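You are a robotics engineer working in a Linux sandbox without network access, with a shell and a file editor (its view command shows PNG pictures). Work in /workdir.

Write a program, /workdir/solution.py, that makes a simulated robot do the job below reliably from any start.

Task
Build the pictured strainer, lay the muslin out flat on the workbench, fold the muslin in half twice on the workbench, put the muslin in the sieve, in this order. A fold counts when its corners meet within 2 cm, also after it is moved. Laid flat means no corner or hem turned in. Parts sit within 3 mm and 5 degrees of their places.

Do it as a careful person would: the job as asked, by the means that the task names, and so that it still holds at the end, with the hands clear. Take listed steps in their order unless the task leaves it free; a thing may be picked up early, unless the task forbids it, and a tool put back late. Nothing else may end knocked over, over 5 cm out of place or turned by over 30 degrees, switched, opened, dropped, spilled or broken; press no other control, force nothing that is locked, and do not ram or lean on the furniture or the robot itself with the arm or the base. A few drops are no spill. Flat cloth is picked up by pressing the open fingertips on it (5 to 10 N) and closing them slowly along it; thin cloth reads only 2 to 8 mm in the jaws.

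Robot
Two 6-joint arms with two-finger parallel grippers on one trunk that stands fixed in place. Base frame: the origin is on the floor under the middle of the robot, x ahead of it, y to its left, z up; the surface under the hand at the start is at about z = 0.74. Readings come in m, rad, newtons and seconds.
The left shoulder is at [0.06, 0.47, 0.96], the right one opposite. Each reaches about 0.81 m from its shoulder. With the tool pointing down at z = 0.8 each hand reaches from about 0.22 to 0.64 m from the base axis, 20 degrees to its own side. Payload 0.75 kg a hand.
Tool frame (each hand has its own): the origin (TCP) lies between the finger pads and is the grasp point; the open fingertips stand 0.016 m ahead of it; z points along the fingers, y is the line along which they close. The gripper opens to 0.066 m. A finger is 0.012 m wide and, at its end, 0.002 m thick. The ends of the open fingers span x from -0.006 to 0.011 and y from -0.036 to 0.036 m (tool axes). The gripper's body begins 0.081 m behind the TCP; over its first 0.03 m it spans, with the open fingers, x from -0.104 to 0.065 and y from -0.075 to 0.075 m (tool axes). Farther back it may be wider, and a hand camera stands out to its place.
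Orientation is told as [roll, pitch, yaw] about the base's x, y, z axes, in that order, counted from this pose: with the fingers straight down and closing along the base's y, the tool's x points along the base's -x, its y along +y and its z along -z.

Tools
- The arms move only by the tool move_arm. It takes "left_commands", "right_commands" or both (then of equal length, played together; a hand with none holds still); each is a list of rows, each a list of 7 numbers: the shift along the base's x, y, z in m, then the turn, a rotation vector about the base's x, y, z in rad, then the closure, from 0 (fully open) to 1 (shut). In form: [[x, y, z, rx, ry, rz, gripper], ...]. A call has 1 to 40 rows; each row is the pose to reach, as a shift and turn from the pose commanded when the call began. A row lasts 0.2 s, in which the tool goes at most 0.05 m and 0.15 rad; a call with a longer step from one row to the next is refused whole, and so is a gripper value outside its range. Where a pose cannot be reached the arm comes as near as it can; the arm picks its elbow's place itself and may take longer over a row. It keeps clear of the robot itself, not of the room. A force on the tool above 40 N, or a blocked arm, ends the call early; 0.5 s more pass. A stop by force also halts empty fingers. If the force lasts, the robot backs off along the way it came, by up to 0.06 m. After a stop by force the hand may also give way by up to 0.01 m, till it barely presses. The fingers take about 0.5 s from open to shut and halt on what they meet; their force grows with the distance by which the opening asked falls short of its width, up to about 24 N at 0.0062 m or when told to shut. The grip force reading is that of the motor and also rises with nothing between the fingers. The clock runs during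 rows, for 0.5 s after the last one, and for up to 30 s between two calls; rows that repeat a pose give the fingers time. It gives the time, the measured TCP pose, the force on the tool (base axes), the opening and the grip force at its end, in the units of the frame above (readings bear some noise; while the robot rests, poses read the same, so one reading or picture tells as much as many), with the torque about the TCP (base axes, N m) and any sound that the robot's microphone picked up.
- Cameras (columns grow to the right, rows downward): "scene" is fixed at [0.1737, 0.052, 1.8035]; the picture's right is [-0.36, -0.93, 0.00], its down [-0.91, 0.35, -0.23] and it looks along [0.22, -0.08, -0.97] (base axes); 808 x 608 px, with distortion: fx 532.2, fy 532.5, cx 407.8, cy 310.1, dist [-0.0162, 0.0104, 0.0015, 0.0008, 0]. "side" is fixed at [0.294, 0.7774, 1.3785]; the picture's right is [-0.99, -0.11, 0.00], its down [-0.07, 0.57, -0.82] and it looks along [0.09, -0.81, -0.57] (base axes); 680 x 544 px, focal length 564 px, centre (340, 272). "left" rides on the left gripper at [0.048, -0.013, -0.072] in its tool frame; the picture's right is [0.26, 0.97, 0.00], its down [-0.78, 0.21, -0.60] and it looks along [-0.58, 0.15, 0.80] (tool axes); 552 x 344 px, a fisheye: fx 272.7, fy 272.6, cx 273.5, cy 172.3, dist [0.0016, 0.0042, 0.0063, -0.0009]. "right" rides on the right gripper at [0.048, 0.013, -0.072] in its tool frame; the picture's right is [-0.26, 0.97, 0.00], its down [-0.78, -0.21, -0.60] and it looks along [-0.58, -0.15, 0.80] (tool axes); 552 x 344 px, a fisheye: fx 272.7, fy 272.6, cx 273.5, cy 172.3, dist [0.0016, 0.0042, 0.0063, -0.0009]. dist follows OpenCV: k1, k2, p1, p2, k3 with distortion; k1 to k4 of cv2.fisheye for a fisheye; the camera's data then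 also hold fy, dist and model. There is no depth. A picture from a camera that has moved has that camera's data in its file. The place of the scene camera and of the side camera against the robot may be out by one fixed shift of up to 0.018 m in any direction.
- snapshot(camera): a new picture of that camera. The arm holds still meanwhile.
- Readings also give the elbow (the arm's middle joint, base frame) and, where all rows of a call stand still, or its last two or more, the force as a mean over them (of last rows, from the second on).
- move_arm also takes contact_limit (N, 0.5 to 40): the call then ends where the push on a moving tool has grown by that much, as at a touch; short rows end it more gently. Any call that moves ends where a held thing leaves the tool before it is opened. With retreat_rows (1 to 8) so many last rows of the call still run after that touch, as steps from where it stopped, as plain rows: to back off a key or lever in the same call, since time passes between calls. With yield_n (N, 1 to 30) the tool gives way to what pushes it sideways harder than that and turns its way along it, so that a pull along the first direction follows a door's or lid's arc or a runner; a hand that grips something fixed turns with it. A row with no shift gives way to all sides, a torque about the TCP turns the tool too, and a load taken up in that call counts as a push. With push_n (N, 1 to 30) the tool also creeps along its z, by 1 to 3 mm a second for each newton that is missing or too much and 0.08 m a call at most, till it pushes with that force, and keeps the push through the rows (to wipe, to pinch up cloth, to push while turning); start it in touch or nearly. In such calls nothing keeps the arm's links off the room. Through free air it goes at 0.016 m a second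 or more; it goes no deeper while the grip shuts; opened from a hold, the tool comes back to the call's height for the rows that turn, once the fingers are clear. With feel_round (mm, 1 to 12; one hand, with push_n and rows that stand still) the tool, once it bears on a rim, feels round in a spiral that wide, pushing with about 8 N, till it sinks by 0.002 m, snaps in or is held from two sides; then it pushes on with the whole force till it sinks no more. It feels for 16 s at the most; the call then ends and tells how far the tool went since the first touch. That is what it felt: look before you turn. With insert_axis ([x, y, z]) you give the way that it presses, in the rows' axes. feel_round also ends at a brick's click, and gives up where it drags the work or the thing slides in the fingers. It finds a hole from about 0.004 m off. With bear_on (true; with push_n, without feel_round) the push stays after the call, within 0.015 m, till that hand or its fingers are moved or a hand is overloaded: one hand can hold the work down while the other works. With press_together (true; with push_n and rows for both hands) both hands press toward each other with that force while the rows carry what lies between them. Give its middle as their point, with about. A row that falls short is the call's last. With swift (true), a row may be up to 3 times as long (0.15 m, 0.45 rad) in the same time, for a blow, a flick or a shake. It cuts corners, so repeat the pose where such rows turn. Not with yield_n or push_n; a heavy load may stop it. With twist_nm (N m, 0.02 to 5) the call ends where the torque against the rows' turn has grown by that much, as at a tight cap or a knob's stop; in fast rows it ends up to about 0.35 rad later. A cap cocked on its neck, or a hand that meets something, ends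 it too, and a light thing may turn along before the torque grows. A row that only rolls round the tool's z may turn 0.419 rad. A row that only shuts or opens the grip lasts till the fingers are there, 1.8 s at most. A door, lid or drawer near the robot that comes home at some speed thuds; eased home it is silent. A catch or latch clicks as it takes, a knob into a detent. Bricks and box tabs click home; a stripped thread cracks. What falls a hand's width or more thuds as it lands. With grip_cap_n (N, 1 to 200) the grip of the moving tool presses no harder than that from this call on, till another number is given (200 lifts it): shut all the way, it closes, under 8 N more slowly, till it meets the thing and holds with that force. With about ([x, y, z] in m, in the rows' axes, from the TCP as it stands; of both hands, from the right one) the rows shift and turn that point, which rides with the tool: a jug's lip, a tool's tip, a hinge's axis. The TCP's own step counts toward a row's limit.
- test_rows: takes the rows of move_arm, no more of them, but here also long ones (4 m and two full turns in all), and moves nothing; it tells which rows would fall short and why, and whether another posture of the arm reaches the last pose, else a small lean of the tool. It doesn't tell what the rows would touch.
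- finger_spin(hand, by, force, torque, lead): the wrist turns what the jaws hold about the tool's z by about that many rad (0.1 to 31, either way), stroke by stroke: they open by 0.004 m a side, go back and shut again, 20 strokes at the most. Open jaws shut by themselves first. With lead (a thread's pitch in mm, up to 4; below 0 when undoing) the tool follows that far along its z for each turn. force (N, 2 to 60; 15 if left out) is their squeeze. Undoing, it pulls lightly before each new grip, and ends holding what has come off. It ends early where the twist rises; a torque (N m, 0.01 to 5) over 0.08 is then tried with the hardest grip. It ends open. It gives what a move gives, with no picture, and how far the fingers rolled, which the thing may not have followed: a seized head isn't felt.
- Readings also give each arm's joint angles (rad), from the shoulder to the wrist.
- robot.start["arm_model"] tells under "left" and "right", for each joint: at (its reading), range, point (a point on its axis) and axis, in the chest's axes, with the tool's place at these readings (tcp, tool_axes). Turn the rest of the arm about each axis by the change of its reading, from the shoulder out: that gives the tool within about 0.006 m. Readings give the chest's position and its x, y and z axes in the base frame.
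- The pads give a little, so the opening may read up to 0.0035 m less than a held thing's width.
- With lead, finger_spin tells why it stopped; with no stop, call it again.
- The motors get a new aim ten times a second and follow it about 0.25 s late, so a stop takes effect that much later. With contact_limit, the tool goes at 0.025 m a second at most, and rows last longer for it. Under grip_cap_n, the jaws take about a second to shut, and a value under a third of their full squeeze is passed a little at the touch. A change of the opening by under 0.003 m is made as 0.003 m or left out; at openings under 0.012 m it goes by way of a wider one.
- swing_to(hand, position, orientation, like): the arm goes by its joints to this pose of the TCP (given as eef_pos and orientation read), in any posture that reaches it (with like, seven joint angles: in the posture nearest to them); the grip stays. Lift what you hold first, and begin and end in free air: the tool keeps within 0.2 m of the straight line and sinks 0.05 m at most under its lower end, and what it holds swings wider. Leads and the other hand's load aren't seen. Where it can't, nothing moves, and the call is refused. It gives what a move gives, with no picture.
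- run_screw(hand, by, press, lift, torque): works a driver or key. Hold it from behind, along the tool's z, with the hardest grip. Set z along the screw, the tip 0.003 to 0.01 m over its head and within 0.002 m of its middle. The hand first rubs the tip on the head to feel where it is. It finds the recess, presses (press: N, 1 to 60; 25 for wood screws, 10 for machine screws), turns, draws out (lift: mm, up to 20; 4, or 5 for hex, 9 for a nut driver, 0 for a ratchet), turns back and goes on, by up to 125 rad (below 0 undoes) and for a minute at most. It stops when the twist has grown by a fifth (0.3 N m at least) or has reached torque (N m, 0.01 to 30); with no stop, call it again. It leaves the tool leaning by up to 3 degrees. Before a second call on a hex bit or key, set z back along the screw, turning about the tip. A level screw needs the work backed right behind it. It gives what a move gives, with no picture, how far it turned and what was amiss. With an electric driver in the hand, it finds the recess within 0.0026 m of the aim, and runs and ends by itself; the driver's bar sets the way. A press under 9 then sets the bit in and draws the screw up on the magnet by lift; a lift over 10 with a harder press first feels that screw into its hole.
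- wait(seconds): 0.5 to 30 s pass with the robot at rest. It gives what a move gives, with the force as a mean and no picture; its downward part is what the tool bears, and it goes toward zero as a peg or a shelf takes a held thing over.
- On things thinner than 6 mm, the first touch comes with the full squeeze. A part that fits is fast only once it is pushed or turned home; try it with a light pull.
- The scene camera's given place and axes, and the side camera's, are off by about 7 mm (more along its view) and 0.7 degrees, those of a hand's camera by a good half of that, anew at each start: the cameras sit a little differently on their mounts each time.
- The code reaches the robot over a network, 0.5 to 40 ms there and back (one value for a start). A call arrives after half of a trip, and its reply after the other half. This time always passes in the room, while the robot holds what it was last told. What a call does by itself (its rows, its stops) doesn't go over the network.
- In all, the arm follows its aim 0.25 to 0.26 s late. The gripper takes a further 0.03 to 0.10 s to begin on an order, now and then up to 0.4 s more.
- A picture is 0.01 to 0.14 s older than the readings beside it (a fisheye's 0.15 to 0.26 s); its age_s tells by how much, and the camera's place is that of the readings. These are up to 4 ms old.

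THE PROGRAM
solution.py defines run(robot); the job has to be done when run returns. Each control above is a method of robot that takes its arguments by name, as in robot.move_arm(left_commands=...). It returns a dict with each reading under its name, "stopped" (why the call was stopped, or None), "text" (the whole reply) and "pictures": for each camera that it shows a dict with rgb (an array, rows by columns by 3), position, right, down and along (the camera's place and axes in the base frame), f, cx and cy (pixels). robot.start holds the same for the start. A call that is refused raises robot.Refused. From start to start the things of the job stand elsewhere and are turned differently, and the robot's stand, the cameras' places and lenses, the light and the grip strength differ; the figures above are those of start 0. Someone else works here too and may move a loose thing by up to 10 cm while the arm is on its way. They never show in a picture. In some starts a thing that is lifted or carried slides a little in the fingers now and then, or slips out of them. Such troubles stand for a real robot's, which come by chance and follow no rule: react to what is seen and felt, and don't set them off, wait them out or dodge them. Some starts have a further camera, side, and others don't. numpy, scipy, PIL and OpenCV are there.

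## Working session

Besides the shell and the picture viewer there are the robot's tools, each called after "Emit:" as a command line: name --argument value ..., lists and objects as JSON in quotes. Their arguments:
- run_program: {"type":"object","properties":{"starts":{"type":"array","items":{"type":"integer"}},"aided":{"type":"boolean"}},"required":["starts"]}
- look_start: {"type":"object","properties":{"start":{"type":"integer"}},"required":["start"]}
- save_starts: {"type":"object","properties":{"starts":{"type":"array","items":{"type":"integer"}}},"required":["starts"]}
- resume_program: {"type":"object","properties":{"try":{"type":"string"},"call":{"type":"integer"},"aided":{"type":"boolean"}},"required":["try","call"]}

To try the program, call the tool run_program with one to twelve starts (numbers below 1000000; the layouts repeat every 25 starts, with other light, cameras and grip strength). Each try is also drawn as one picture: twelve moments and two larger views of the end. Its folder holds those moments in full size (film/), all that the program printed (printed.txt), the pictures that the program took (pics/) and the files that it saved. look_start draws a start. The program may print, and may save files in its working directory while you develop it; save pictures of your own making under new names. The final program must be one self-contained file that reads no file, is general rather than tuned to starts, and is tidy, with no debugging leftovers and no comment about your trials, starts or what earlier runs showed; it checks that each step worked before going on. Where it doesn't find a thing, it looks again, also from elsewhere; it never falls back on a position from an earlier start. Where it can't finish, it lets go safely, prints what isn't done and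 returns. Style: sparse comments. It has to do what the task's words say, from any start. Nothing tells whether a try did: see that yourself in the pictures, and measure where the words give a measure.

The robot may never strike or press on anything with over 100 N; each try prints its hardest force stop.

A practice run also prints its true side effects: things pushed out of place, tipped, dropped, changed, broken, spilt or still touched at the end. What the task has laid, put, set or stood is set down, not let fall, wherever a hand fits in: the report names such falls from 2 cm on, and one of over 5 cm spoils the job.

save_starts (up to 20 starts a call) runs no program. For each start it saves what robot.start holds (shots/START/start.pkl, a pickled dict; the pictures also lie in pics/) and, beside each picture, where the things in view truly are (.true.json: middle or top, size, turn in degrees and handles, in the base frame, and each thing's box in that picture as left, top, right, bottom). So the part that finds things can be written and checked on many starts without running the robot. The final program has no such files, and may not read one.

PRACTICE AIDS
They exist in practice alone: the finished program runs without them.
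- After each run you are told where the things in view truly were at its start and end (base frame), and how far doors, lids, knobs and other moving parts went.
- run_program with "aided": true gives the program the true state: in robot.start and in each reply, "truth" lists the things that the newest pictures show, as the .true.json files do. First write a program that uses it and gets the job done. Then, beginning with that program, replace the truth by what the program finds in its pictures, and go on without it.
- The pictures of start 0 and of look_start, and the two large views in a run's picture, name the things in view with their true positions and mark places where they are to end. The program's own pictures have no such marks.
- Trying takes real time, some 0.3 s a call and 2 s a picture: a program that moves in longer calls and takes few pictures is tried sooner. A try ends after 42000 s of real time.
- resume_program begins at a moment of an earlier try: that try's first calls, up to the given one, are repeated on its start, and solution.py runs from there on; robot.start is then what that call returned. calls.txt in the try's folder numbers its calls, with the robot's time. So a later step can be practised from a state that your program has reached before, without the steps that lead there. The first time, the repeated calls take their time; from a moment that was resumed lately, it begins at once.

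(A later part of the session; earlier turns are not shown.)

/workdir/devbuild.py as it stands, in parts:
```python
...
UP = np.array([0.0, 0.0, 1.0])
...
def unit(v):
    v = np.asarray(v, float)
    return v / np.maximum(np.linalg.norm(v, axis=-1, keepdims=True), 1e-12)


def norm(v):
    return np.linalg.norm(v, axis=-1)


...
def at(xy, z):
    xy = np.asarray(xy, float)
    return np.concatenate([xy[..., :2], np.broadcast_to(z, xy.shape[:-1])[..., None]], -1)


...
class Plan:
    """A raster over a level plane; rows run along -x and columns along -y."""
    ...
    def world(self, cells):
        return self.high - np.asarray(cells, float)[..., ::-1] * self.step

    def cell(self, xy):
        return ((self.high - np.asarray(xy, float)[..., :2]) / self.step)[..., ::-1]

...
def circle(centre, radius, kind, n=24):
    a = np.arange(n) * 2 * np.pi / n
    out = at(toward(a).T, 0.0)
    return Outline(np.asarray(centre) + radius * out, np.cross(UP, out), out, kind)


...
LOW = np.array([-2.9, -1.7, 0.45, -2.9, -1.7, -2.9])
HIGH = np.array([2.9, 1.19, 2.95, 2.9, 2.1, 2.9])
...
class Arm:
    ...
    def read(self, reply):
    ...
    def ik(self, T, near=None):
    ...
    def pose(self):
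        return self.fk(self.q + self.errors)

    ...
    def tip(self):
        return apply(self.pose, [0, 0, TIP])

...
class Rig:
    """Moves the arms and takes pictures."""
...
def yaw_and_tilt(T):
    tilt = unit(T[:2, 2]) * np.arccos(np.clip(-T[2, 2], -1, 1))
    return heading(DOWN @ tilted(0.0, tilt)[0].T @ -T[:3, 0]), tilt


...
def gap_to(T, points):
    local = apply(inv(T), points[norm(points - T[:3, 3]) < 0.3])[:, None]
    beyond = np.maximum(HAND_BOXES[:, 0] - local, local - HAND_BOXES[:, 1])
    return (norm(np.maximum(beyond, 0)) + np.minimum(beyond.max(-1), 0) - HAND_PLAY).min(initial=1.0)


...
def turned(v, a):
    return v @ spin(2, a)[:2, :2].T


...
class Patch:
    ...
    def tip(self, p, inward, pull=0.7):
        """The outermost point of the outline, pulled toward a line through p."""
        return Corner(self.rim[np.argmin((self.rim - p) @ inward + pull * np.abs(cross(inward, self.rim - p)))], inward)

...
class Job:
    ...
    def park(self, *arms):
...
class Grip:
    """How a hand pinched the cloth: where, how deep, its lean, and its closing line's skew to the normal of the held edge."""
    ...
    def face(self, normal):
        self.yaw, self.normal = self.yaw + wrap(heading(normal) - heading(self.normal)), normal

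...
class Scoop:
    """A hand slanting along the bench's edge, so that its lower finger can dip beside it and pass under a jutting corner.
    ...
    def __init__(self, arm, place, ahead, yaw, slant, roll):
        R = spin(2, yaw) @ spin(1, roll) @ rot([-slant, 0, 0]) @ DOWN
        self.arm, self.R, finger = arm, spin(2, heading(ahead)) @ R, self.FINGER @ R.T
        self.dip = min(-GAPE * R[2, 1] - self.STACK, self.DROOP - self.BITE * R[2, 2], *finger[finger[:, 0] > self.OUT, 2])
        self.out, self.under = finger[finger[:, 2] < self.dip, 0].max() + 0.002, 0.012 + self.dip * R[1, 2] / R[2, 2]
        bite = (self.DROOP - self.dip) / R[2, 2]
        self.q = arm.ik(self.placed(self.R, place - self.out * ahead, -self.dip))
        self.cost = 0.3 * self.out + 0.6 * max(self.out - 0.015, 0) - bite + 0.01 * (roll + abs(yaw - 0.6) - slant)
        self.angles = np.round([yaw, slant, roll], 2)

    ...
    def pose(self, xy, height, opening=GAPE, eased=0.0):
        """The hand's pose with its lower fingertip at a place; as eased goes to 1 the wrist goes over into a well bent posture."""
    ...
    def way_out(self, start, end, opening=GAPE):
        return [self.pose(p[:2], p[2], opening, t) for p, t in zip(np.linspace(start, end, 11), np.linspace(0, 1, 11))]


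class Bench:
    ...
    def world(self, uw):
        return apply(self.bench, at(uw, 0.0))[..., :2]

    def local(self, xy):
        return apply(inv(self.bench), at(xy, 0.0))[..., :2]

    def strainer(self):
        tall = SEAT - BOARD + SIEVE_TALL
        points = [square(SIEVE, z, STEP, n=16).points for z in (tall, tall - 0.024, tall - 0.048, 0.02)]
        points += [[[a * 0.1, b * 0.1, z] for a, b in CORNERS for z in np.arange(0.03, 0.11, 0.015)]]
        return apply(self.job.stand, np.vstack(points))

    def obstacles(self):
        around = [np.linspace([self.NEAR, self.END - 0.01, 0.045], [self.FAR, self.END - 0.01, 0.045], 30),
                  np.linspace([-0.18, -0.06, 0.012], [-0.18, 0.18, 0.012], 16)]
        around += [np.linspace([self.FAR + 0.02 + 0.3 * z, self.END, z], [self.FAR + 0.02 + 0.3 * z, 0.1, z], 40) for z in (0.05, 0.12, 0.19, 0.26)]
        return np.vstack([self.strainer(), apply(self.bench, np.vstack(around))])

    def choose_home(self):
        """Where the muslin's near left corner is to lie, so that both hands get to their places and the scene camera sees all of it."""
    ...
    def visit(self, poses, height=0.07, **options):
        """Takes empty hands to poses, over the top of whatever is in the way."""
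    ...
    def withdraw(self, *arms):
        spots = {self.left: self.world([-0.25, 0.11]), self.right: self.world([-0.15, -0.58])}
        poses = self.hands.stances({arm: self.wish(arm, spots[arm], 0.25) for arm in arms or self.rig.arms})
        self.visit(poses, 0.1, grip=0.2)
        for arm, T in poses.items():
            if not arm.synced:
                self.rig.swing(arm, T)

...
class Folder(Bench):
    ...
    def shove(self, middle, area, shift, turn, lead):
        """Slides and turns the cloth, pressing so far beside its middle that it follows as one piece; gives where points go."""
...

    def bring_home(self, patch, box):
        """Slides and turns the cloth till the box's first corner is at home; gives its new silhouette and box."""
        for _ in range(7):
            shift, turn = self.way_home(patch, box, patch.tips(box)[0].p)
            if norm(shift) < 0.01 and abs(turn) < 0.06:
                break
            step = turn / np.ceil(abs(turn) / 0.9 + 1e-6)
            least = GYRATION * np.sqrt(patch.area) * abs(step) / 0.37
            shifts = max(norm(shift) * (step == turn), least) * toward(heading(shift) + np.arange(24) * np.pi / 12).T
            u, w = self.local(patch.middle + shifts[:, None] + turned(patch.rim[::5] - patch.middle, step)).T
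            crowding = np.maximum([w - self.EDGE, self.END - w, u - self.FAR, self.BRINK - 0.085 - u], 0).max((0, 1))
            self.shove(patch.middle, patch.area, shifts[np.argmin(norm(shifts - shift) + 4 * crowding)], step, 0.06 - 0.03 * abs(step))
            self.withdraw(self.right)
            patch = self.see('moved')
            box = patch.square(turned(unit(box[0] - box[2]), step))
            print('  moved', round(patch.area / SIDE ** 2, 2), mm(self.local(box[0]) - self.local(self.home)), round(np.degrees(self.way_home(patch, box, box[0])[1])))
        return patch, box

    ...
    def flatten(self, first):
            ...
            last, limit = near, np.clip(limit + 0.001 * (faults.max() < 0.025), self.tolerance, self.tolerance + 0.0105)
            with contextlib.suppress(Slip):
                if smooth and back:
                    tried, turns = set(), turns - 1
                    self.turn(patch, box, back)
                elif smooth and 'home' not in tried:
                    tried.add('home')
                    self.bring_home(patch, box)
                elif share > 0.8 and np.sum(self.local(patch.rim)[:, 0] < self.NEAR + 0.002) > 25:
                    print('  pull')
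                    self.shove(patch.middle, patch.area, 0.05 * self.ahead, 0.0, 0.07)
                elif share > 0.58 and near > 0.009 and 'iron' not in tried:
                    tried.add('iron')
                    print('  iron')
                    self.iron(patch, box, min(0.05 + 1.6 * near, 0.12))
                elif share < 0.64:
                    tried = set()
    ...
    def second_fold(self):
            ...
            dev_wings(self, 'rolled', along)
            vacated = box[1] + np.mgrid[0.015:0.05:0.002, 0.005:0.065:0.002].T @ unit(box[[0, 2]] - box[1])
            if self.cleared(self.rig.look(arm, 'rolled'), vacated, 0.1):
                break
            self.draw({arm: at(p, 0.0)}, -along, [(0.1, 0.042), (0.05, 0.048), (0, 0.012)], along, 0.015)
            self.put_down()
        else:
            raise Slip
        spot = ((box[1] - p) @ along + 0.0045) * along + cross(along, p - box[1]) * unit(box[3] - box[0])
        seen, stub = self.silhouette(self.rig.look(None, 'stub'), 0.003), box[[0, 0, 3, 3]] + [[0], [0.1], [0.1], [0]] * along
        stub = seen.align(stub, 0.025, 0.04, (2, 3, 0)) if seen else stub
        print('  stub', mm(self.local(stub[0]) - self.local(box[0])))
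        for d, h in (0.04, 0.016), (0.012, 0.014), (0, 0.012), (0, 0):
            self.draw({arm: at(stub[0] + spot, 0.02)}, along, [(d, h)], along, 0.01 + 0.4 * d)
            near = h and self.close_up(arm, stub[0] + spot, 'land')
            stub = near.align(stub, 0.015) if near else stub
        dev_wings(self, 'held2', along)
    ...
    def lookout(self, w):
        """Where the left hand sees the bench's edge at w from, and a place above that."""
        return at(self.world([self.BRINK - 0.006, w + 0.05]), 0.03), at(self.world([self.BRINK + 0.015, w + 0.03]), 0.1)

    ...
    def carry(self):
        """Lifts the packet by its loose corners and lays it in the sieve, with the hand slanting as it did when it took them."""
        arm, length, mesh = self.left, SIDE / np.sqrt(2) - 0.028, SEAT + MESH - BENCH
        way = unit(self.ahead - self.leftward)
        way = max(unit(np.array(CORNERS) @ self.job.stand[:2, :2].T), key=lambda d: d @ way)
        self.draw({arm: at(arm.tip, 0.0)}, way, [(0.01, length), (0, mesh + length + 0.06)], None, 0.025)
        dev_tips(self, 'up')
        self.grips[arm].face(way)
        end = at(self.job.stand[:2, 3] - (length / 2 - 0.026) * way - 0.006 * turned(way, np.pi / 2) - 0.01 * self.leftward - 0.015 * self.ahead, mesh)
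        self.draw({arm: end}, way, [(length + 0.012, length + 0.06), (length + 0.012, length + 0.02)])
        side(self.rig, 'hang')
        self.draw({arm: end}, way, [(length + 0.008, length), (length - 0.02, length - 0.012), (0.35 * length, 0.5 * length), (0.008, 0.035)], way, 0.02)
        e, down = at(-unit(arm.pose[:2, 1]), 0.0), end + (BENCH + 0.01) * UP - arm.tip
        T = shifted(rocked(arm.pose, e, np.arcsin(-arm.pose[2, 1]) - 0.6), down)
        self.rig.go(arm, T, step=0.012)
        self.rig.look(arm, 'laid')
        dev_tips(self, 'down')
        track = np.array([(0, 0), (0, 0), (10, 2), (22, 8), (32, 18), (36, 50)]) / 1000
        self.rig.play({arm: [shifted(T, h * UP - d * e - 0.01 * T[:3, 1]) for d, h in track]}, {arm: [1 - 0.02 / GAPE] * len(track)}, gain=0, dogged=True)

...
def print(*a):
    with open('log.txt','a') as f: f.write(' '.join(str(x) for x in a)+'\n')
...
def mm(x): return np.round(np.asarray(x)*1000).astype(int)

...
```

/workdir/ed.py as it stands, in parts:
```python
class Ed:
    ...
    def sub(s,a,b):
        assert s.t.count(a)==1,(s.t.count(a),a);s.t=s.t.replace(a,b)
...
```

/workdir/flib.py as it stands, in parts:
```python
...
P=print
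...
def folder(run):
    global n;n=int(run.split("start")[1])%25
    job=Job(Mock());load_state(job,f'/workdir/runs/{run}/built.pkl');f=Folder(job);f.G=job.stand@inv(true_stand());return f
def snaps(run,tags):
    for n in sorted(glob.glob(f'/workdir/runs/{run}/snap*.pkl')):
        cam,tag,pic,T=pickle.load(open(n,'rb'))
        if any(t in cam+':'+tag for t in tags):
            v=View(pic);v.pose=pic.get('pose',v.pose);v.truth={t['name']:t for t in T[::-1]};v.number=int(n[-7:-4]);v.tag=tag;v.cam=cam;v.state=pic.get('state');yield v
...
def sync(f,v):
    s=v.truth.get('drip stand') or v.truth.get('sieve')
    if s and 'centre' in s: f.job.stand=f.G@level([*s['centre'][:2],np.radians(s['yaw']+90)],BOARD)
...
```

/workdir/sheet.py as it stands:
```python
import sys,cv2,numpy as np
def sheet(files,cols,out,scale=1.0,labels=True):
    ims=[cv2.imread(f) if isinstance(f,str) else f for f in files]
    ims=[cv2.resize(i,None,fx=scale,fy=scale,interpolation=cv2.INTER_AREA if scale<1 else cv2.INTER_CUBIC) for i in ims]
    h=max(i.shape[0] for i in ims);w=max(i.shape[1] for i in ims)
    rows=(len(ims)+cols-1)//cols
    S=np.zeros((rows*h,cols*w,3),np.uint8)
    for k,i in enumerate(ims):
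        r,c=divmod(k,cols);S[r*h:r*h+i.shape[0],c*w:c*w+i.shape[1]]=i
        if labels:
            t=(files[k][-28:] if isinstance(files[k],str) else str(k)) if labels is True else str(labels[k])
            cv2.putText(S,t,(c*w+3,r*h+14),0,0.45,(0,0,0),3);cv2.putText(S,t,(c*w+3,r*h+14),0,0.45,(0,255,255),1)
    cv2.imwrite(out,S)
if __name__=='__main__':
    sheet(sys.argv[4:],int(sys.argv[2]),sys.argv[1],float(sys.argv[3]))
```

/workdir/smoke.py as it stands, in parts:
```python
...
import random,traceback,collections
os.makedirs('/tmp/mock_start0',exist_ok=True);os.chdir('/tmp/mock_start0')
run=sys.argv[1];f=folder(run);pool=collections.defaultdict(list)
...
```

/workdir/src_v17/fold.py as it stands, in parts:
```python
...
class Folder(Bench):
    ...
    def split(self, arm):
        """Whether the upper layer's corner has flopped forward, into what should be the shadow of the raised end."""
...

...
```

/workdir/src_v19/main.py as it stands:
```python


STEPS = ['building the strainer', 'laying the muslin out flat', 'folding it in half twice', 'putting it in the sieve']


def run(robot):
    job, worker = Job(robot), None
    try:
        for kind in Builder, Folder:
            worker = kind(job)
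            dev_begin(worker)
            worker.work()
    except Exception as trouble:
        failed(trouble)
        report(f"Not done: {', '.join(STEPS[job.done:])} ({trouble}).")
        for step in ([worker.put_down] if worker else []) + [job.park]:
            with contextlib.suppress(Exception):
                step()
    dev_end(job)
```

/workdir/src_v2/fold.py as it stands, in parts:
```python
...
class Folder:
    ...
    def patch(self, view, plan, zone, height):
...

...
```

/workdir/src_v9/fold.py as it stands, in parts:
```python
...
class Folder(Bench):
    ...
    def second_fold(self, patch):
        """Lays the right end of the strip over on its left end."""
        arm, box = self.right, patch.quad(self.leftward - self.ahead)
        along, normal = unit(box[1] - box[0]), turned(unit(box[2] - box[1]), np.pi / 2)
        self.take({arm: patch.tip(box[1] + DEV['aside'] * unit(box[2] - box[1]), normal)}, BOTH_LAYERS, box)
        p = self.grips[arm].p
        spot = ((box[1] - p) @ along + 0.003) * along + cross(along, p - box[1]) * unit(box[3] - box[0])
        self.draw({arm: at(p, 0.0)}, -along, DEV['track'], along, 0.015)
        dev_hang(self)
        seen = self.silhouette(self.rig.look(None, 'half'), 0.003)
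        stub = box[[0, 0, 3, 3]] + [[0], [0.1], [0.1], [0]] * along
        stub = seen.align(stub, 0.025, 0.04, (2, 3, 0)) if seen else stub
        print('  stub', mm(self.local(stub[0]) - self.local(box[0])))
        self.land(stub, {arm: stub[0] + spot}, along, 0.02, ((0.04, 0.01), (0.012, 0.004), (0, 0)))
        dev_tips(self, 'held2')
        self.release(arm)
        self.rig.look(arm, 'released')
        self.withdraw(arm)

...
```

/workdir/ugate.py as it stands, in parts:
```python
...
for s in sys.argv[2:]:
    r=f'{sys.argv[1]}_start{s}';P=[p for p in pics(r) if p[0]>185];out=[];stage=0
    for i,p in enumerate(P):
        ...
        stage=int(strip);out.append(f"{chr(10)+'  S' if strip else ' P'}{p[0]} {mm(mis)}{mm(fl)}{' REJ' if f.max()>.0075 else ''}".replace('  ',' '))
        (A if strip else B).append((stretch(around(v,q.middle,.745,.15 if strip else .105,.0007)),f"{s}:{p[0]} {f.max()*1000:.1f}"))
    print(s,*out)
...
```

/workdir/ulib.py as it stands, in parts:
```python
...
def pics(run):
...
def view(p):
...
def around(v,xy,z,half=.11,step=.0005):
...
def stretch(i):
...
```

View /workdir/v/a.png

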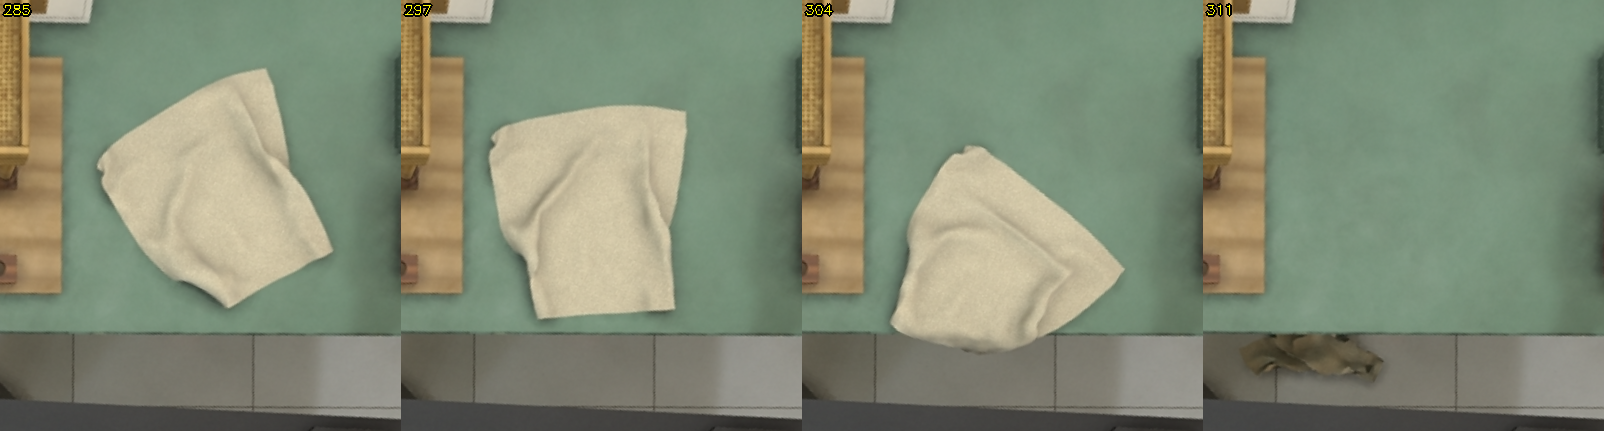

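```bash
cd /workdir; cat > uend.py <<'EOF'
from ulib import *
C=eval(open(f'c{sys.argv[1]}.txt').read());ims=[];L=[]
for s in sys.argv[2:]:
    r=f'{sys.argv[1]}_start{s}';P=pics(r);left=[p for p in P if p[1]=='left'][-3:];c=np.array(C[int(s)])
    for p,(y,x) in zip(left,((40,130),(40,130),(40,130))):
        ims.append(cv2.imread(p[2])[y:y+300,x:x+360]);L.append(f'{s}:{p[0]}')
    v=view([p for p in P if p[1]=='scene'][-1]);m=c[:,:2].mean(0)+[.03,-.03];pl=Plan(m-.06,m+.06,.0004)
    i=np.ascontiguousarray(stretch(around(v,m,.888,.06,.0004)))
    for k,p in enumerate(c): cv2.putText(i,str(round(p[2]*1000)-883),tuple(int(t) for t in pl.cell(p[:2])),0,.35,(0,0,255));cv2.circle(i,tuple(int(t) for t in pl.cell(p[:2])),1,(255,0,0),-1)
    ims.append(cv2.copyMakeBorder(i[:300,:300],0,0,0,60,0));L.append('end')
sheet(ims,4,'v/a.png',1,L)
EOF
python3 uend.py 088 212 216 219 221
```

```text
(no output)
```

View /workdir/v/a.png

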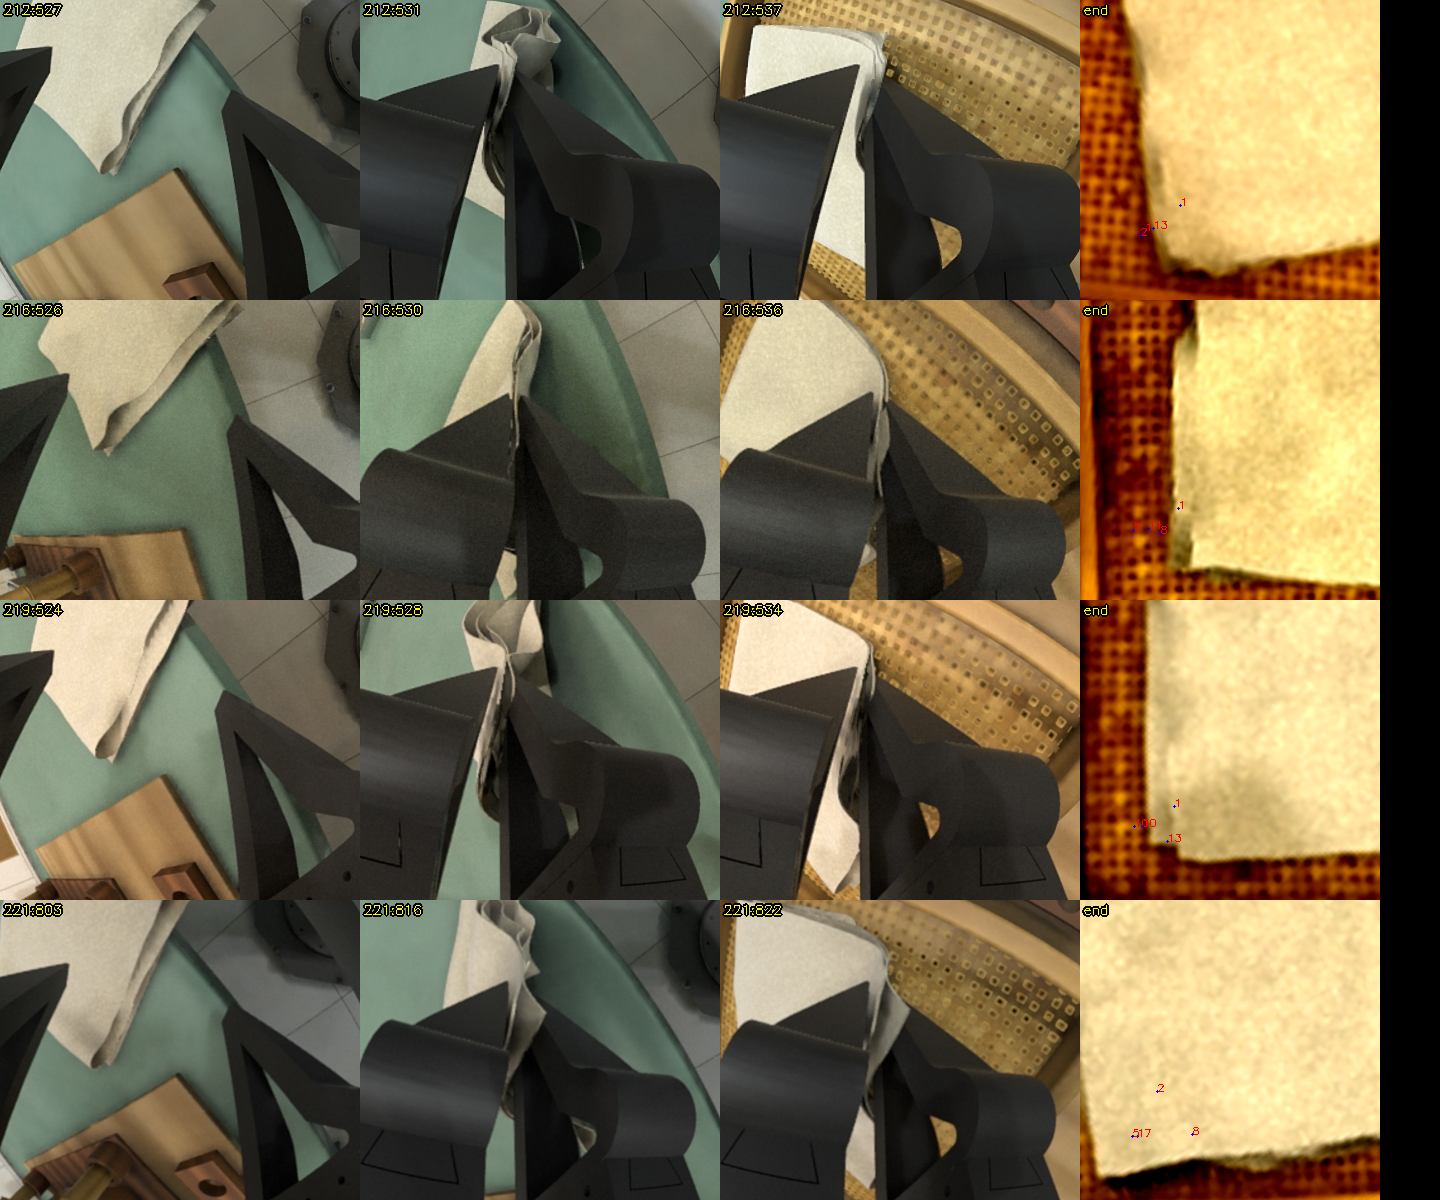

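```bash
cd /workdir; sed -n 1,172p src/reach.py; cat flib.py | head -50
```

```text
# The hand as boxes in the tool's frame: fingers, knuckles, rail, both camera mounts and wrist.
HAND_BOXES = np.array([[[-0.011, -0.024, -0.025], [0.011, 0.024, -0.005]], [[-0.022, -0.05, -0.081], [0.022, 0.05, -0.03]],
                       [[-0.037, -0.075, -0.115], [0.037, 0.075, -0.081]], [[0.0, -0.028, -0.1], [0.066, 0.028, -0.06]],
                       [[-0.108, -0.03, -0.14], [0.0, 0.03, -0.078]], [[-0.04, -0.045, -0.24], [0.04, 0.045, -0.115]]])
HAND_PLAY = np.array([0, 0, 0, 0, 0.013, 0.003])
HAND_CORNERS = np.array([[box[i, 0], box[j, 1], box[k, 2]] for box in HAND_BOXES for i in (0, 1) for j in (0, 1) for k in (0, 1)])
PALE_PLATE = np.array([[x, y, -0.108] for x in (-0.109, -0.06) for y in (-0.025, 0.025)])


def tilted(yaw, tilt):
    """Orientations with the fingers turned by yaw about the vertical and then swung out by the level vector tilt."""
    yaw, tilt = np.atleast_1d(yaw), np.atleast_2d(tilt)
    return rot(at(tilt[:, ::-1] * [1, -1], 0.0)) @ rot(yaw[:, None] * UP) @ DOWN


def yaw_and_tilt(T):
    tilt = unit(T[:2, 2]) * np.arccos(np.clip(-T[2, 2], -1, 1))
    return heading(DOWN @ tilted(0.0, tilt)[0].T @ -T[:3, 0]), tilt


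def tip_of(T):
    return apply(T, [0, 0, TIP])


def rocked(T, e, angle):
    """T turned about its fingertips so that the finger on the side of e goes down."""
    R = rot(angle * np.cross(UP, e)) @ T[:3, :3]
    return frame(R, tip_of(T) - TIP * R[:, 2])


def span_at(height):
    """How far out from the shoulder the wrist gets at a height above it."""
    steep = HIGH[1] + KINK - 0.02
    drop = UPPER * np.cos(steep) - height
    hanging = UPPER * np.sin(steep) + np.sqrt(np.maximum(FORE ** 2 - drop ** 2, 0))
    return np.where(drop > 0.04, hanging, np.sqrt(np.maximum(0.596 ** 2 - height ** 2, 0)))


def gap_to(T, points):
    local = apply(inv(T), points[norm(points - T[:3, 3]) < 0.3])[:, None]
    beyond = np.maximum(HAND_BOXES[:, 0] - local, local - HAND_BOXES[:, 1])
    return (norm(np.maximum(beyond, 0)) + np.minimum(beyond.max(-1), 0) - HAND_PLAY).min(initial=1.0)


def clearance(T, points):
    """How far a hand stays from the bench, from the robot's own stand and from some points."""
    x, _, z = apply(T, HAND_CORNERS[8:]).T
    return min(gap_to(T, points), z.min() - BENCH + 0.004, np.maximum(x - 0.172, z - 0.89).min())


def forearms_gap(arms, poses):
    lines = [np.linspace(*arm.chain(arm.ik(T))[0][1:], 9) for arm, T in zip(arms, poses)]
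    return min(gap_to(poses[0], lines[1]) - 0.04, gap_to(poses[1], lines[0]) - 0.04, norm(lines[0][:, None] - lines[1]).min() - 0.08)


def hand_gaps(first, second):
    """For all pairs of two hands' poses, the widest gap that a plane between them leaves."""
    line = second[0, :3, 3] - first[0, :3, 3]
    if norm(line[:2]) > 0.4:
        return np.ones((len(first), len(second)))
    turn, rise = (a.ravel() for a in np.meshgrid(heading(line) + np.arange(-0.9, 1, 0.3), np.arange(-0.9, 1, 0.225)))
    normals = at((toward(turn) * np.cos(rise)).T, np.sin(rise))
    a, b = (np.float32((HAND_CORNERS @ T[:, :3, :3].transpose(0, 2, 1) + T[:, None, :3, 3]) @ normals.T) for T in (first, second))
    return (b.min(1)[None] - a.max(1)[:, None]).max(-1)


class Wish:
    """A place for the fingertips with the yaw and tilt that would suit best.

    With level the closing line stays level; work gives the poses that the hand will take there, which must be free too."""

    def __init__(self, tip, yaw, tilt, level=False, last=None, turns=(-1.2, 1.2), flip=False, work=lambda T: [T]):
        self.tip, self.yaw, self.tilt = tip, yaw, np.asarray(tilt, float)
        self.level, self.last, self.turns, self.flip, self.work = level, last, turns, flip, work


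class Hands:
    """Leads the fingertips along paths, turning and leaning the hands as reach and obstacles demand."""

    def __init__(self, rig, obstacles):
        self.rig, self.obstacles = rig, obstacles

    def options(self, arm, wish):
        """Poses for a wish with their costs and shortfalls, the cheapest first."""
        bearing, tilt = arm.bearing(wish.tip), wish.tilt
        yaw = np.clip(wish.yaw, bearing - 2.65, bearing + 2.65)
        step = 0.1 if wish.level else 0.2
        yaws = yaw + step * np.arange(round(wish.turns[0] / step), round(wish.turns[1] / step) + 1)
        yaws = np.r_[yaws, [bearing] * int(yaws[0] < bearing < yaws[-1]), *[yaws + a for a in (-np.pi, np.pi) if wish.flip]]
        yaws = yaws[np.abs(yaws - bearing) < 2.7]
        if wish.level:
            yaws, leans = (g.ravel() for g in np.meshgrid(yaws, np.arange(-0.95, 0.96, 0.05)))
            tilts = toward(yaws).T * leans[:, None]
        else:
            tilts = [lean * toward(bearing + np.arange(-1.2, 1.21, 0.2)).T for lean in np.arange(0.1, 1.7, 0.1)]
            tilts += [tilt + r * toward(np.arange(8) * np.pi / 4).T for r in (0.1, 0.25)]
            tilts = np.vstack([tilt, [0, 0], *tilts] + ([wish.last[1]] if wish.last else []))
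            yaws, tilts = np.repeat(yaws, len(tilts)), np.tile(tilts, (len(yaws), 1))
        R = tilted(yaws, tilts)
        pads = wish.tip - TIP * R[:, :, 2] + 0.005 * np.abs(R[:, 2, :1]) * UP
        wrist = pads - R @ (PAD + [0, 0, HAND]) - arm.shoulder
        short = np.maximum(norm(wrist[:, :2]) - np.minimum(span_at(wrist[:, 2] - 0.035 * wish.level), span_at(wrist[:, 2]) - 0.012 * wish.level), 0)
        pads -= short[:, None] * at(unit(wrist[:, :2]), 0.0)
        cost = np.abs(wrap(yaws - yaw, np.pi)) + 0.6 * (np.abs(yaws - yaw) > np.pi / 2) + norm(tilts - tilt) + 100 * short + arm.awkward(R, pads)
        if wish.last:
            cost += 0.5 * np.abs(yaws - wish.last[0]) + 0.7 * norm(tilts - wish.last[1])
        best = np.argsort(cost)[:400]
        poses = np.tile(np.eye(4), (len(best), 1, 1))
        poses[:, :3, :3], poses[:, :3, 3] = R[best], pads[best]
        return cost[best], poses, short[best]

    def stances(self, wishes, strict=False):
        """Poses for one or both hands that keep clear of things and of each other."""
        arms = self.rig.arms
        costs, poses, shorts = zip(*(self.options(arm, wishes[arm]) if arm in wishes else (np.zeros(1), arm.pose[None], np.zeros(1)) for arm in arms))
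        gaps = hand_gaps(*poses)
        total, rooms = costs[0][:, None] + costs[1] + 200 * np.maximum(0.014 - gaps, 0), {}
        while True:
            pair = np.unravel_index(np.argmin(total), total.shape)
            chosen = [poses[0][pair[0]], poses[1][pair[1]]]
            if not np.isfinite(total[pair]):
                raise Failure('a place is out of reach')
            fresh = [k for k, arm in enumerate(arms) if arm in wishes and (arm, pair[k]) not in rooms]
            for k in fresh:
                work = wishes[arms[k]].work(chosen[k])
                room = rooms[arms[k], pair[k]] = min(min(clearance(T, self.obstacles), float(arms[k].reaches(T))) for T in work)
                cost = 40 * max(0.012 - room, 0) + 300 * max(0.004 - room, 0) + 2 * (room <= 0) if arms[k].reaches(chosen[k]) else np.inf
                (total.T if k else total)[pair[k]] += cost
            if not fresh:
                if pair in rooms or len(rooms) > 900:
                    break
                rooms[pair] = forearms_gap(arms, chosen)
                total[pair] += 200 * max(0.012 - rooms[pair], 0)
        if strict and (gaps[pair] < 0.007 or any(shorts[k][pair[k]] > 0.003 or rooms.get((arm, pair[k]), 1) < 0.001 for k, arm in enumerate(arms))):
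            raise Failure('a place is out of reach')
        return {arm: T for arm, T in zip(arms, chosen) if arm in wishes}

    def route(self, routes):
        """Each route lists places for the fingertips and ends in a pose; gives poses in which the hands turn evenly on the way."""
        places = {arm: np.array([arm.tip, *way, tip_of(T)]) for arm, (way, T) in routes.items()}
        marks = np.r_[0, np.cumsum(np.max([norm(np.diff(p, axis=0)) for p in places.values()], 0) + 1e-6)]
        times = np.concatenate([[0]] + [np.linspace(a, b, int(np.ceil((b - a) / 0.04)) + 1)[1:] for a, b in zip(marks, marks[1:])])
        steps = [{arm: arm.pose for arm in routes}] + [{arm: T for arm, (_, T) in routes.items()}] * (len(times) - 1)

        def attitude(arm, T):
            yaw, tilt = yaw_and_tilt(T)
            return np.r_[arm.bearing(T[:3, 3]) + wrap(yaw - arm.bearing(T[:3, 3])), tilt]

        def swept(A, B):
            return [between(A, B, t) for t in (0, 0.35, 0.7)]

        def wish(arm, i, neighbour, careful):
            first, final, last = (attitude(arm, steps[k][arm]) for k in (0, -1, neighbour))
            now = first + np.clip(1.4 * times[i] / marks[-1] - 0.15, 0, 1) * (final - first)
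            now += 0.6 * careful * (last - now)
            return Wish(np.array([np.interp(times[i], marks, c) for c in places[arm].T]), now[0], now[1:], last=(last[0], last[1:]),
                        work=lambda T: swept(T, steps[neighbour][arm]) if careful else [T])

        inner = range(1, len(times) - 1)
        for i in inner:
            steps[i] = self.stances({arm: wish(arm, i, i - 1, False) for arm in routes})
        for side in (1, -1):
            for i in inner[::-side]:
                tight = {arm: min(clearance(T, self.obstacles) for T in swept(steps[i][arm], steps[i + side][arm])) < 0.002 for arm in routes}
                if any(tight.values()):
                    steps[i] = self.stances({arm: wish(arm, i, i + side, tight[arm]) for arm in routes})
        return {arm: [step[arm] for step in steps[1:]] for arm in routes}

    def travel(self, routes, step=0.04, **options):
        return self.rig.move(self.route(routes), step, **options)
# offline Folder from a run's built.pkl
import sys,os,pickle,glob,json,numpy as np
P=print
from sheet import sheet
_src=open('/workdir/mock.py').read()
exec(open('/workdir/devbuild.py').read().replace('def run(robot)','def run_(robot)'))
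exec(_src[_src.index('class Mock'):_src.index('robot=Mock()')])
print=P
def folder(run):
    global n;n=int(run.split("start")[1])%25
    job=Job(Mock());load_state(job,f'/workdir/runs/{run}/built.pkl');f=Folder(job);f.G=job.stand@inv(true_stand());return f
def snaps(run,tags):
    for n in sorted(glob.glob(f'/workdir/runs/{run}/snap*.pkl')):
        cam,tag,pic,T=pickle.load(open(n,'rb'))
        if any(t in cam+':'+tag for t in tags):
            v=View(pic);v.pose=pic.get('pose',v.pose);v.truth={t['name']:t for t in T[::-1]};v.number=int(n[-7:-4]);v.tag=tag;v.cam=cam;v.state=pic.get('state');yield v
def tc(f,v):
    m=np.array(v.truth['muslin']['own_corners']);c=apply(f.G,m);c[:,2]=m[:,2];return c
def sync(f,v):
    s=v.truth.get('drip stand') or v.truth.get('sieve')
    if s and 'centre' in s: f.job.stand=f.G@level([*s['centre'][:2],np.radians(s['yaw']+90)],BOARD)
import re
def nums(s): return [int(x) for x in re.findall(r'-?\d+',s)]
def load(run,n):
    cam,tag,pic,T=pickle.load(open(f'/workdir/runs/{run}/snap{n:03d}.pkl','rb'));v=View(pic);v.pose=pic.get('pose',v.pose);v.truth={t['name']:t for t in T[::-1]};v.tag=tag;v.state=pic.get('state');v.cam=cam;v.number=n;return v
```

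```bash
cd /workdir; python3 strip.py /tmp/x.py >/dev/null; cmp /tmp/x.py final_v2.py && cp -r src src_v20 && python3 - <<'EOF'
from ed import *
with Ed('fold.py') as e:
    e.sub('''            self.shove(patch.middle, patch.area, shifts[np.argmin(norm(shifts - shift) + 4 * crowding)], step, 0.06 - 0.03 * abs(step))
''','''            peril = np.maximum(self.BRINK + (0.16 if self.overhangs(patch) else 0.118) - self.local(patch.middle + shifts)[:, 0], 0)
            self.shove(patch.middle, patch.area, shifts[np.argmin(norm(shifts - shift) + 4 * crowding + 20 * peril)], step, 0.06 - 0.03 * abs(step))
''')
    e.sub('''    def bring_home(self, patch, box):''','''    def overhangs(self, patch):
        return np.sum(self.local(patch.rim)[:, 0] < self.NEAR + 0.002) > 25

    def bring_home(self, patch, box):''')
    e.sub('''share > 0.8 and np.sum(self.local(patch.rim)[:, 0] < self.NEAR + 0.002) > 25:''','''share > 0.8 and self.overhangs(patch):''')
    e.sub('''0.012 + self.dip * R[1, 2] / R[2, 2]''','''min(0.01 + self.dip * R[1, 2] / R[2, 2], 0.034)''')
    e.sub('''@ along + 0.0045) * along''','''@ along + 0.003) * along''')
    e.sub('''lays it in the sieve, with the hand slanting as it did when it took them."""''','''lays it in the sieve upside down, so that upturned tips come to rest on the mesh."""''')
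    e.sub('''        way = unit(self.ahead - self.leftward)
        way = max(''','''        grip, way = self.grips[arm], unit(self.ahead - self.leftward)
        way = max(''')
    e.sub('''        self.grips[arm].face(way)
        end = at(self.job.stand[:2, 3] - (length / 2 - 0.026) * way - 0.006 * turned(way, np.pi / 2) - 0.01 * self.leftward - 0.015 * self.ahead, mesh)
''','''        for normal in turned(way, -np.pi / 2), -way:
            grip.face(normal)
        grip.rock *= -1
        end = at(self.job.stand[:2, 3] - (length / 2 - 0.0225) * way + 0.018 * turned(way, np.pi / 2), mesh)
''')
    e.sub('''        e, down = at(-unit(arm.pose[:2, 1]), 0.0), end''','''        e, down = at(unit(arm.pose[:2, 1]), 0.0), end''')
    e.sub('''np.arcsin(-arm.pose[2, 1]) - 0.6)''','''np.arcsin(arm.pose[2, 1]) - 0.6)''')
    e.sub('''h * UP - d * e - 0.01 * T[:3, 1])''','''h * UP - d * e + 0.01 * T[:3, 1])''')
EOF
./mk.sh src/dev.py src/main.py; cp solution.py devbuild.py; cp final_v2.py solution.py; grep -n "class Mock" -A32 mock.py; grep -h -E "^(UP|DOWN|END)" runs/086_start{175,176,181}/log.txt | cut -c1-60
```

```text
6:class Mock:
7-    class Refused(Exception): pass
8-    def __init__(s):
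9-        s.start=pickle.load(open(f'/workdir/shots/{n%25}/start.pkl','rb'));s.r={k:v for k,v in s.start.items() if k!='pictures'};s.arms={a:Arm(a,s.start) for a in('left','right')};s.T={a:x.told for a,x in s.arms.items()};s.k=0;s.r['clock']=0
10-    def put(s,a,T,g=None):
11-        s.T[a]=T;A=s.arms[a];q=A.ik(shifted(T,T[:3,:3]@PAD),A.q);q=q-A.sag(q)-A.bias;A.q=q;M=A.fk(q);M=shifted(M,-M[:3,:3]@PAD)
12-        s.r[a+'_eef_pos']=M[:3,3];s.r[a+'_orientation']=Rotation.from_matrix(M[:3,:3]@DOWN).as_euler('xyz');s.r[a+'_joint angles']=np.insert(q*[-A.side,1,1,-A.side,1,-A.side],2,0)
13-        if g is not None: s.r[a+'_width']=max((1-g)*GAPE,.0021)
14-    def move_arm(s,**k):
15-        for a in s.arms:
16-            rows=k.get(a+'_commands')
17-            if rows:
18-                R=np.array(rows);assert len(R)<=40 and norm(np.diff(np.vstack([np.zeros(3),R[:,:3]]),axis=0)).max()<(.1501 if k.get('swift') else .0501) and R[:,6].max()<=1 and R[:,6].min()>=0
19-                s.put(a,frame(rot(R[-1,3:6])@s.T[a][:3,:3],s.T[a][:3,3]+R[-1,:3]),R[-1,6]);m=len(R)
20-        s.r['clock']+=.2*m+.5;return dict(s.r,stopped=None,text='')
21-    def swing_to(s,hand,position,orientation,like):
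22-        s.put(hand,frame(Rotation.from_euler('xyz',orientation).as_matrix()@DOWN,position));return dict(s.r,stopped=None,text='')
23-    def wait(s,seconds): return dict(s.r,stopped=None,text='')
24-    def snapshot(s,camera):
25-        if camera=='side': raise s.Refused()
26-        if camera!='scene': return dict(pictures={camera:s.start['pictures'][camera]})
27-        x=snaps[min(s.k,len(snaps)-1)];s.k+=1
28-        return dict(pictures={camera:x[2]},truth=x[3])
29-robot=Mock();job=Job(robot);load_state(job,f'/workdir/states/{n}.pkl');job.park()
30-import time;t=time.time()
31-try: cloth(job)
32-finally: sys.stdout.write(open('log.txt').read()+f'cpu {time.time()-t:.1f}\n')
UP 625 [-11 -48] [2 8] [ 4 14] [ 6 13] z [383 392 395 397] g
DOWN 634 [185 261] [-2  6] [-2  9] [-4  9] z [158 168 174 17
END 640 [-74  39] [-1  6] [0 7] [-3  5] z [144 145 150 151] 
UP 707 [  8 -71] [-9 14] [-8 19] [-5 16] z [367 377 376 377]
DOWN 716 [212 229] [-8  9] [-5 12] [-5  7] z [172 189 191 19
END 721 [-62  50] [-13  14] [-12  13] [-12   5] z [144 148 1
UP 649 [ 13 -61] [-2  2] [0 4] [0 0] z [374 381 383 384] gap
DOWN 657 [215 243] [-6 -1] [-6 -2] [-9 -5] z [185 190 193 19
END 662 [-67  65] [-3  1] [-2 -3] [-5 -8] z [145 151 157 156
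```

```bash
cd /workdir; diff src_v20/fold.py src/fold.py | grep -c '^>' ; cat > t131.py <<'EOF'
from flib import *
import flib
os.makedirs('/tmp/mock_start0',exist_ok=True);os.chdir('/tmp/mock_start0')
Rig.look=lambda *a,**k:None;flib.side=lambda *a:0;Rig.allows=lambda *a:True
LOGP=[]
_play=Rig.play
def play(self,plans,*a,**k):
    for arm,p in plans.items():
        if arm.name=='left': LOGP.append(list(p))
    return _play(self,plans,*a,**k)
Rig.play=play
flib.dev_tips=lambda *a:0
for run in sys.argv[1:]:
    f=folder(run);L=open(f'/workdir/runs/{run}/log.txt').read()
    ang=[float(x) for x in re.search(r'stance \S+ \[([^\]]*)',L)[1].split()]
    v=[v for v in snaps(run,['scene:strainer'])][-1];sync(f,v);f.hands.obstacles=f.obstacles();f.home=f.choose_home()
    f.job.park();f.withdraw();arm=f.left;w=min(f.local(f.home)[1],f.EDGE-.048)
    s=Scoop(arm,f.world([f.BRINK,w-.01]),f.ahead,*ang)
    way=s.way_out(*f.lookout(w));f.visit({arm:way[-1]});f.rig.play({arm:way[::-1]})
    f.rig.play({arm:[s.pose(f.world([f.BRINK-s.out,w-s.under-.01]),.009,0)]},{arm:[1]})
    inward=turned(unit(f.ahead-f.leftward),.35);g=f.grips[arm]=Grip(arm,arm.pose,arm.tip[:2],-unit(arm.pose[:2,1]),inward,.026)
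    f.rig.play({arm:s.way_out(at(g.p+.04*inward,.05),at(g.p+.05*inward,.13),0.)});LOGP.clear();t=f.rig.clock
    try: f.carry()
    except Exception as e: P('ERR',repr(e))
    S=f.strainer();out=[]
    for p in LOGP[:-1]:
        y,tl=yaw_and_tilt(p[-1]);out.append(f'{np.degrees(y):.0f}{np.degrees(tl).round().astype(int)}')
    A=[T for p in LOGP for T in p];Q=np.array([arm.ik(T) for T in A])
    P(run[-3:],ang,*out,'room',mm(min(gap_to(T,S) for T in A)),'q4min %.2f'%Q[:,4].min(),'q5',Q[:,5].min().round(1),Q[:,5].max().round(1),'dq',np.abs(np.diff(Q,axis=0)).max().round(2),round(f.rig.clock-t),'s')
EOF
timeout 550 python3 t131.py 086_start{175,176,179,181,184,188,190,191,194,197,199} 085_start{180,182,183,185,187,189,195,198} 2>&1 | sed 's/  */ /g'; python3 -c "
from devbuild import *
import builtins;builtins.print(LOW,HIGH)"
```

```text
17
175 [0.2, 0.52, 0.16] 64[-13 -64] -134[69 -5] -85[28 12] -85[34 12] room 4 q4min 0.58 q5 -2.0 1.2 dq 0.15 19 s
176 [0.6, 0.87, 0.0] 60[ 24 -64] -137[ 63 -50] -105[ 45 -11] -106[34 -8] room 4 q4min 0.16 q5 -2.3 1.8 dq 0.18 17 s
179 [0.4, 0.94, 0.0] 67[-17 -54] -133[51 -3] -91[46 -2] -91[34 -2] room 4 q4min 0.59 q5 -2.1 1.5 dq 0.18 18 s
181 [0.4, 0.8, 0.08] 65[ 8 -74] -134[ 66 -20] -96[48 1] -97[35 2] room 1 q4min 0.49 q5 -2.1 1.2 dq 0.19 17 s
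184 [0.1, 0.59, 0.08] 58[-10 -68] -140[ 58 -36] -83[33 9] -83[34 8] room 3 q4min 0.49 q5 -1.9 1.4 dq 0.18 18 s
188 [0.2, 0.59, 0.08] 70[-17 -53] -127[59 22] -76[32 13] -77[32 13] room 4 q4min 0.58 q5 -2.1 1.3 dq 0.2 18 s
190 [0.4, 0.8, 0.08] 65[ 9 -74] -135[ 77 -24] -97[48 0] -98[35 1] room 1 q4min 0.44 q5 -2.0 0.9 dq 0.19 18 s
191 [0.5, 0.94, 0.08] 62[-10 -38] -137[44 12] -106[40 5] -107[38 6] room 0 q4min 0.59 q5 -2.1 1.7 dq 0.15 17 s
194 [0.4, 0.8, 0.08] 63[ -5 -63] -139[ 61 -16] -101[42 -4] -101[35 -3] room 2 q4min 0.59 q5 -2.0 1.5 dq 0.15 17 s
197 [0.4, 0.59, 0.24] 54[-19 -60] -150[ 71 -22] -116[37 -1] -116[38 -2] room -2 q4min 0.55 q5 -1.8 1.4 dq 0.17 18 s
199 [0.4, 0.66, 0.16] 59[-15 -55] -141[ 56 -13] -105[40 0] -106[36 1] room 0 q4min 0.59 q5 -2.0 1.5 dq 0.15 18 s
180 [0.4, 0.59, 0.24] 59[-22 -43] -139[51 10] -105[37 5] -105[37 5] room -2 q4min 0.58 q5 -2.0 1.6 dq 0.18 17 s
182 [0.5, 0.73, 0.08] 65[ -3 -69] -137[ 67 -17] -104[44 -5] -105[35 -3] room 3 q4min 0.58 q5 -1.9 1.3 dq 0.14 18 s
183 [0.5, 0.66, 0.08] 60[ -3 -57] -141[ 57 -28] -106[39 -6] -107[34 -5] room 1 q4min 0.59 q5 -2.0 1.6 dq 0.16 17 s
185 [0.4, 0.52, 0.16] 65[-13 -50] -134[51 -4] -97[31 6] -96[35 5] room 1 q4min 0.59 q5 -2.1 1.4 dq 0.15 17 s
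187 [0.5, 0.59, 0.16] 57[ -6 -63] -143[ 76 -24] -112[35 -3] -112[36 -4] room 2 q4min 0.55 q5 -2.0 1.1 dq 0.17 18 s
189 [0.6, 0.94, 0.16] 56[ -6 -34] -143[50 12] -124[34 -3] -123[38 -6] room -1 q4min 0.41 q5 -2.1 1.7 dq 0.17 17 s
195 [0.5, 0.66, 0.16] 58[-20 -36] -143[50 11] -111[36 -1] -111[37 -1] room 1 q4min 0.53 q5 -2.0 1.6 dq 0.16 17 s
198 [0.4, 0.94, 0.0] 70[-10 -51] -130[56 11] -87[46 1] -87[34 0] room 4 q4min 0.59 q5 -2.2 1.4 dq 0.19 17 s
[-2.9  -1.7   0.45 -2.9  -1.7  -2.9 ] [2.9  1.19 2.95 2.9  2.1  2.9 ]
```

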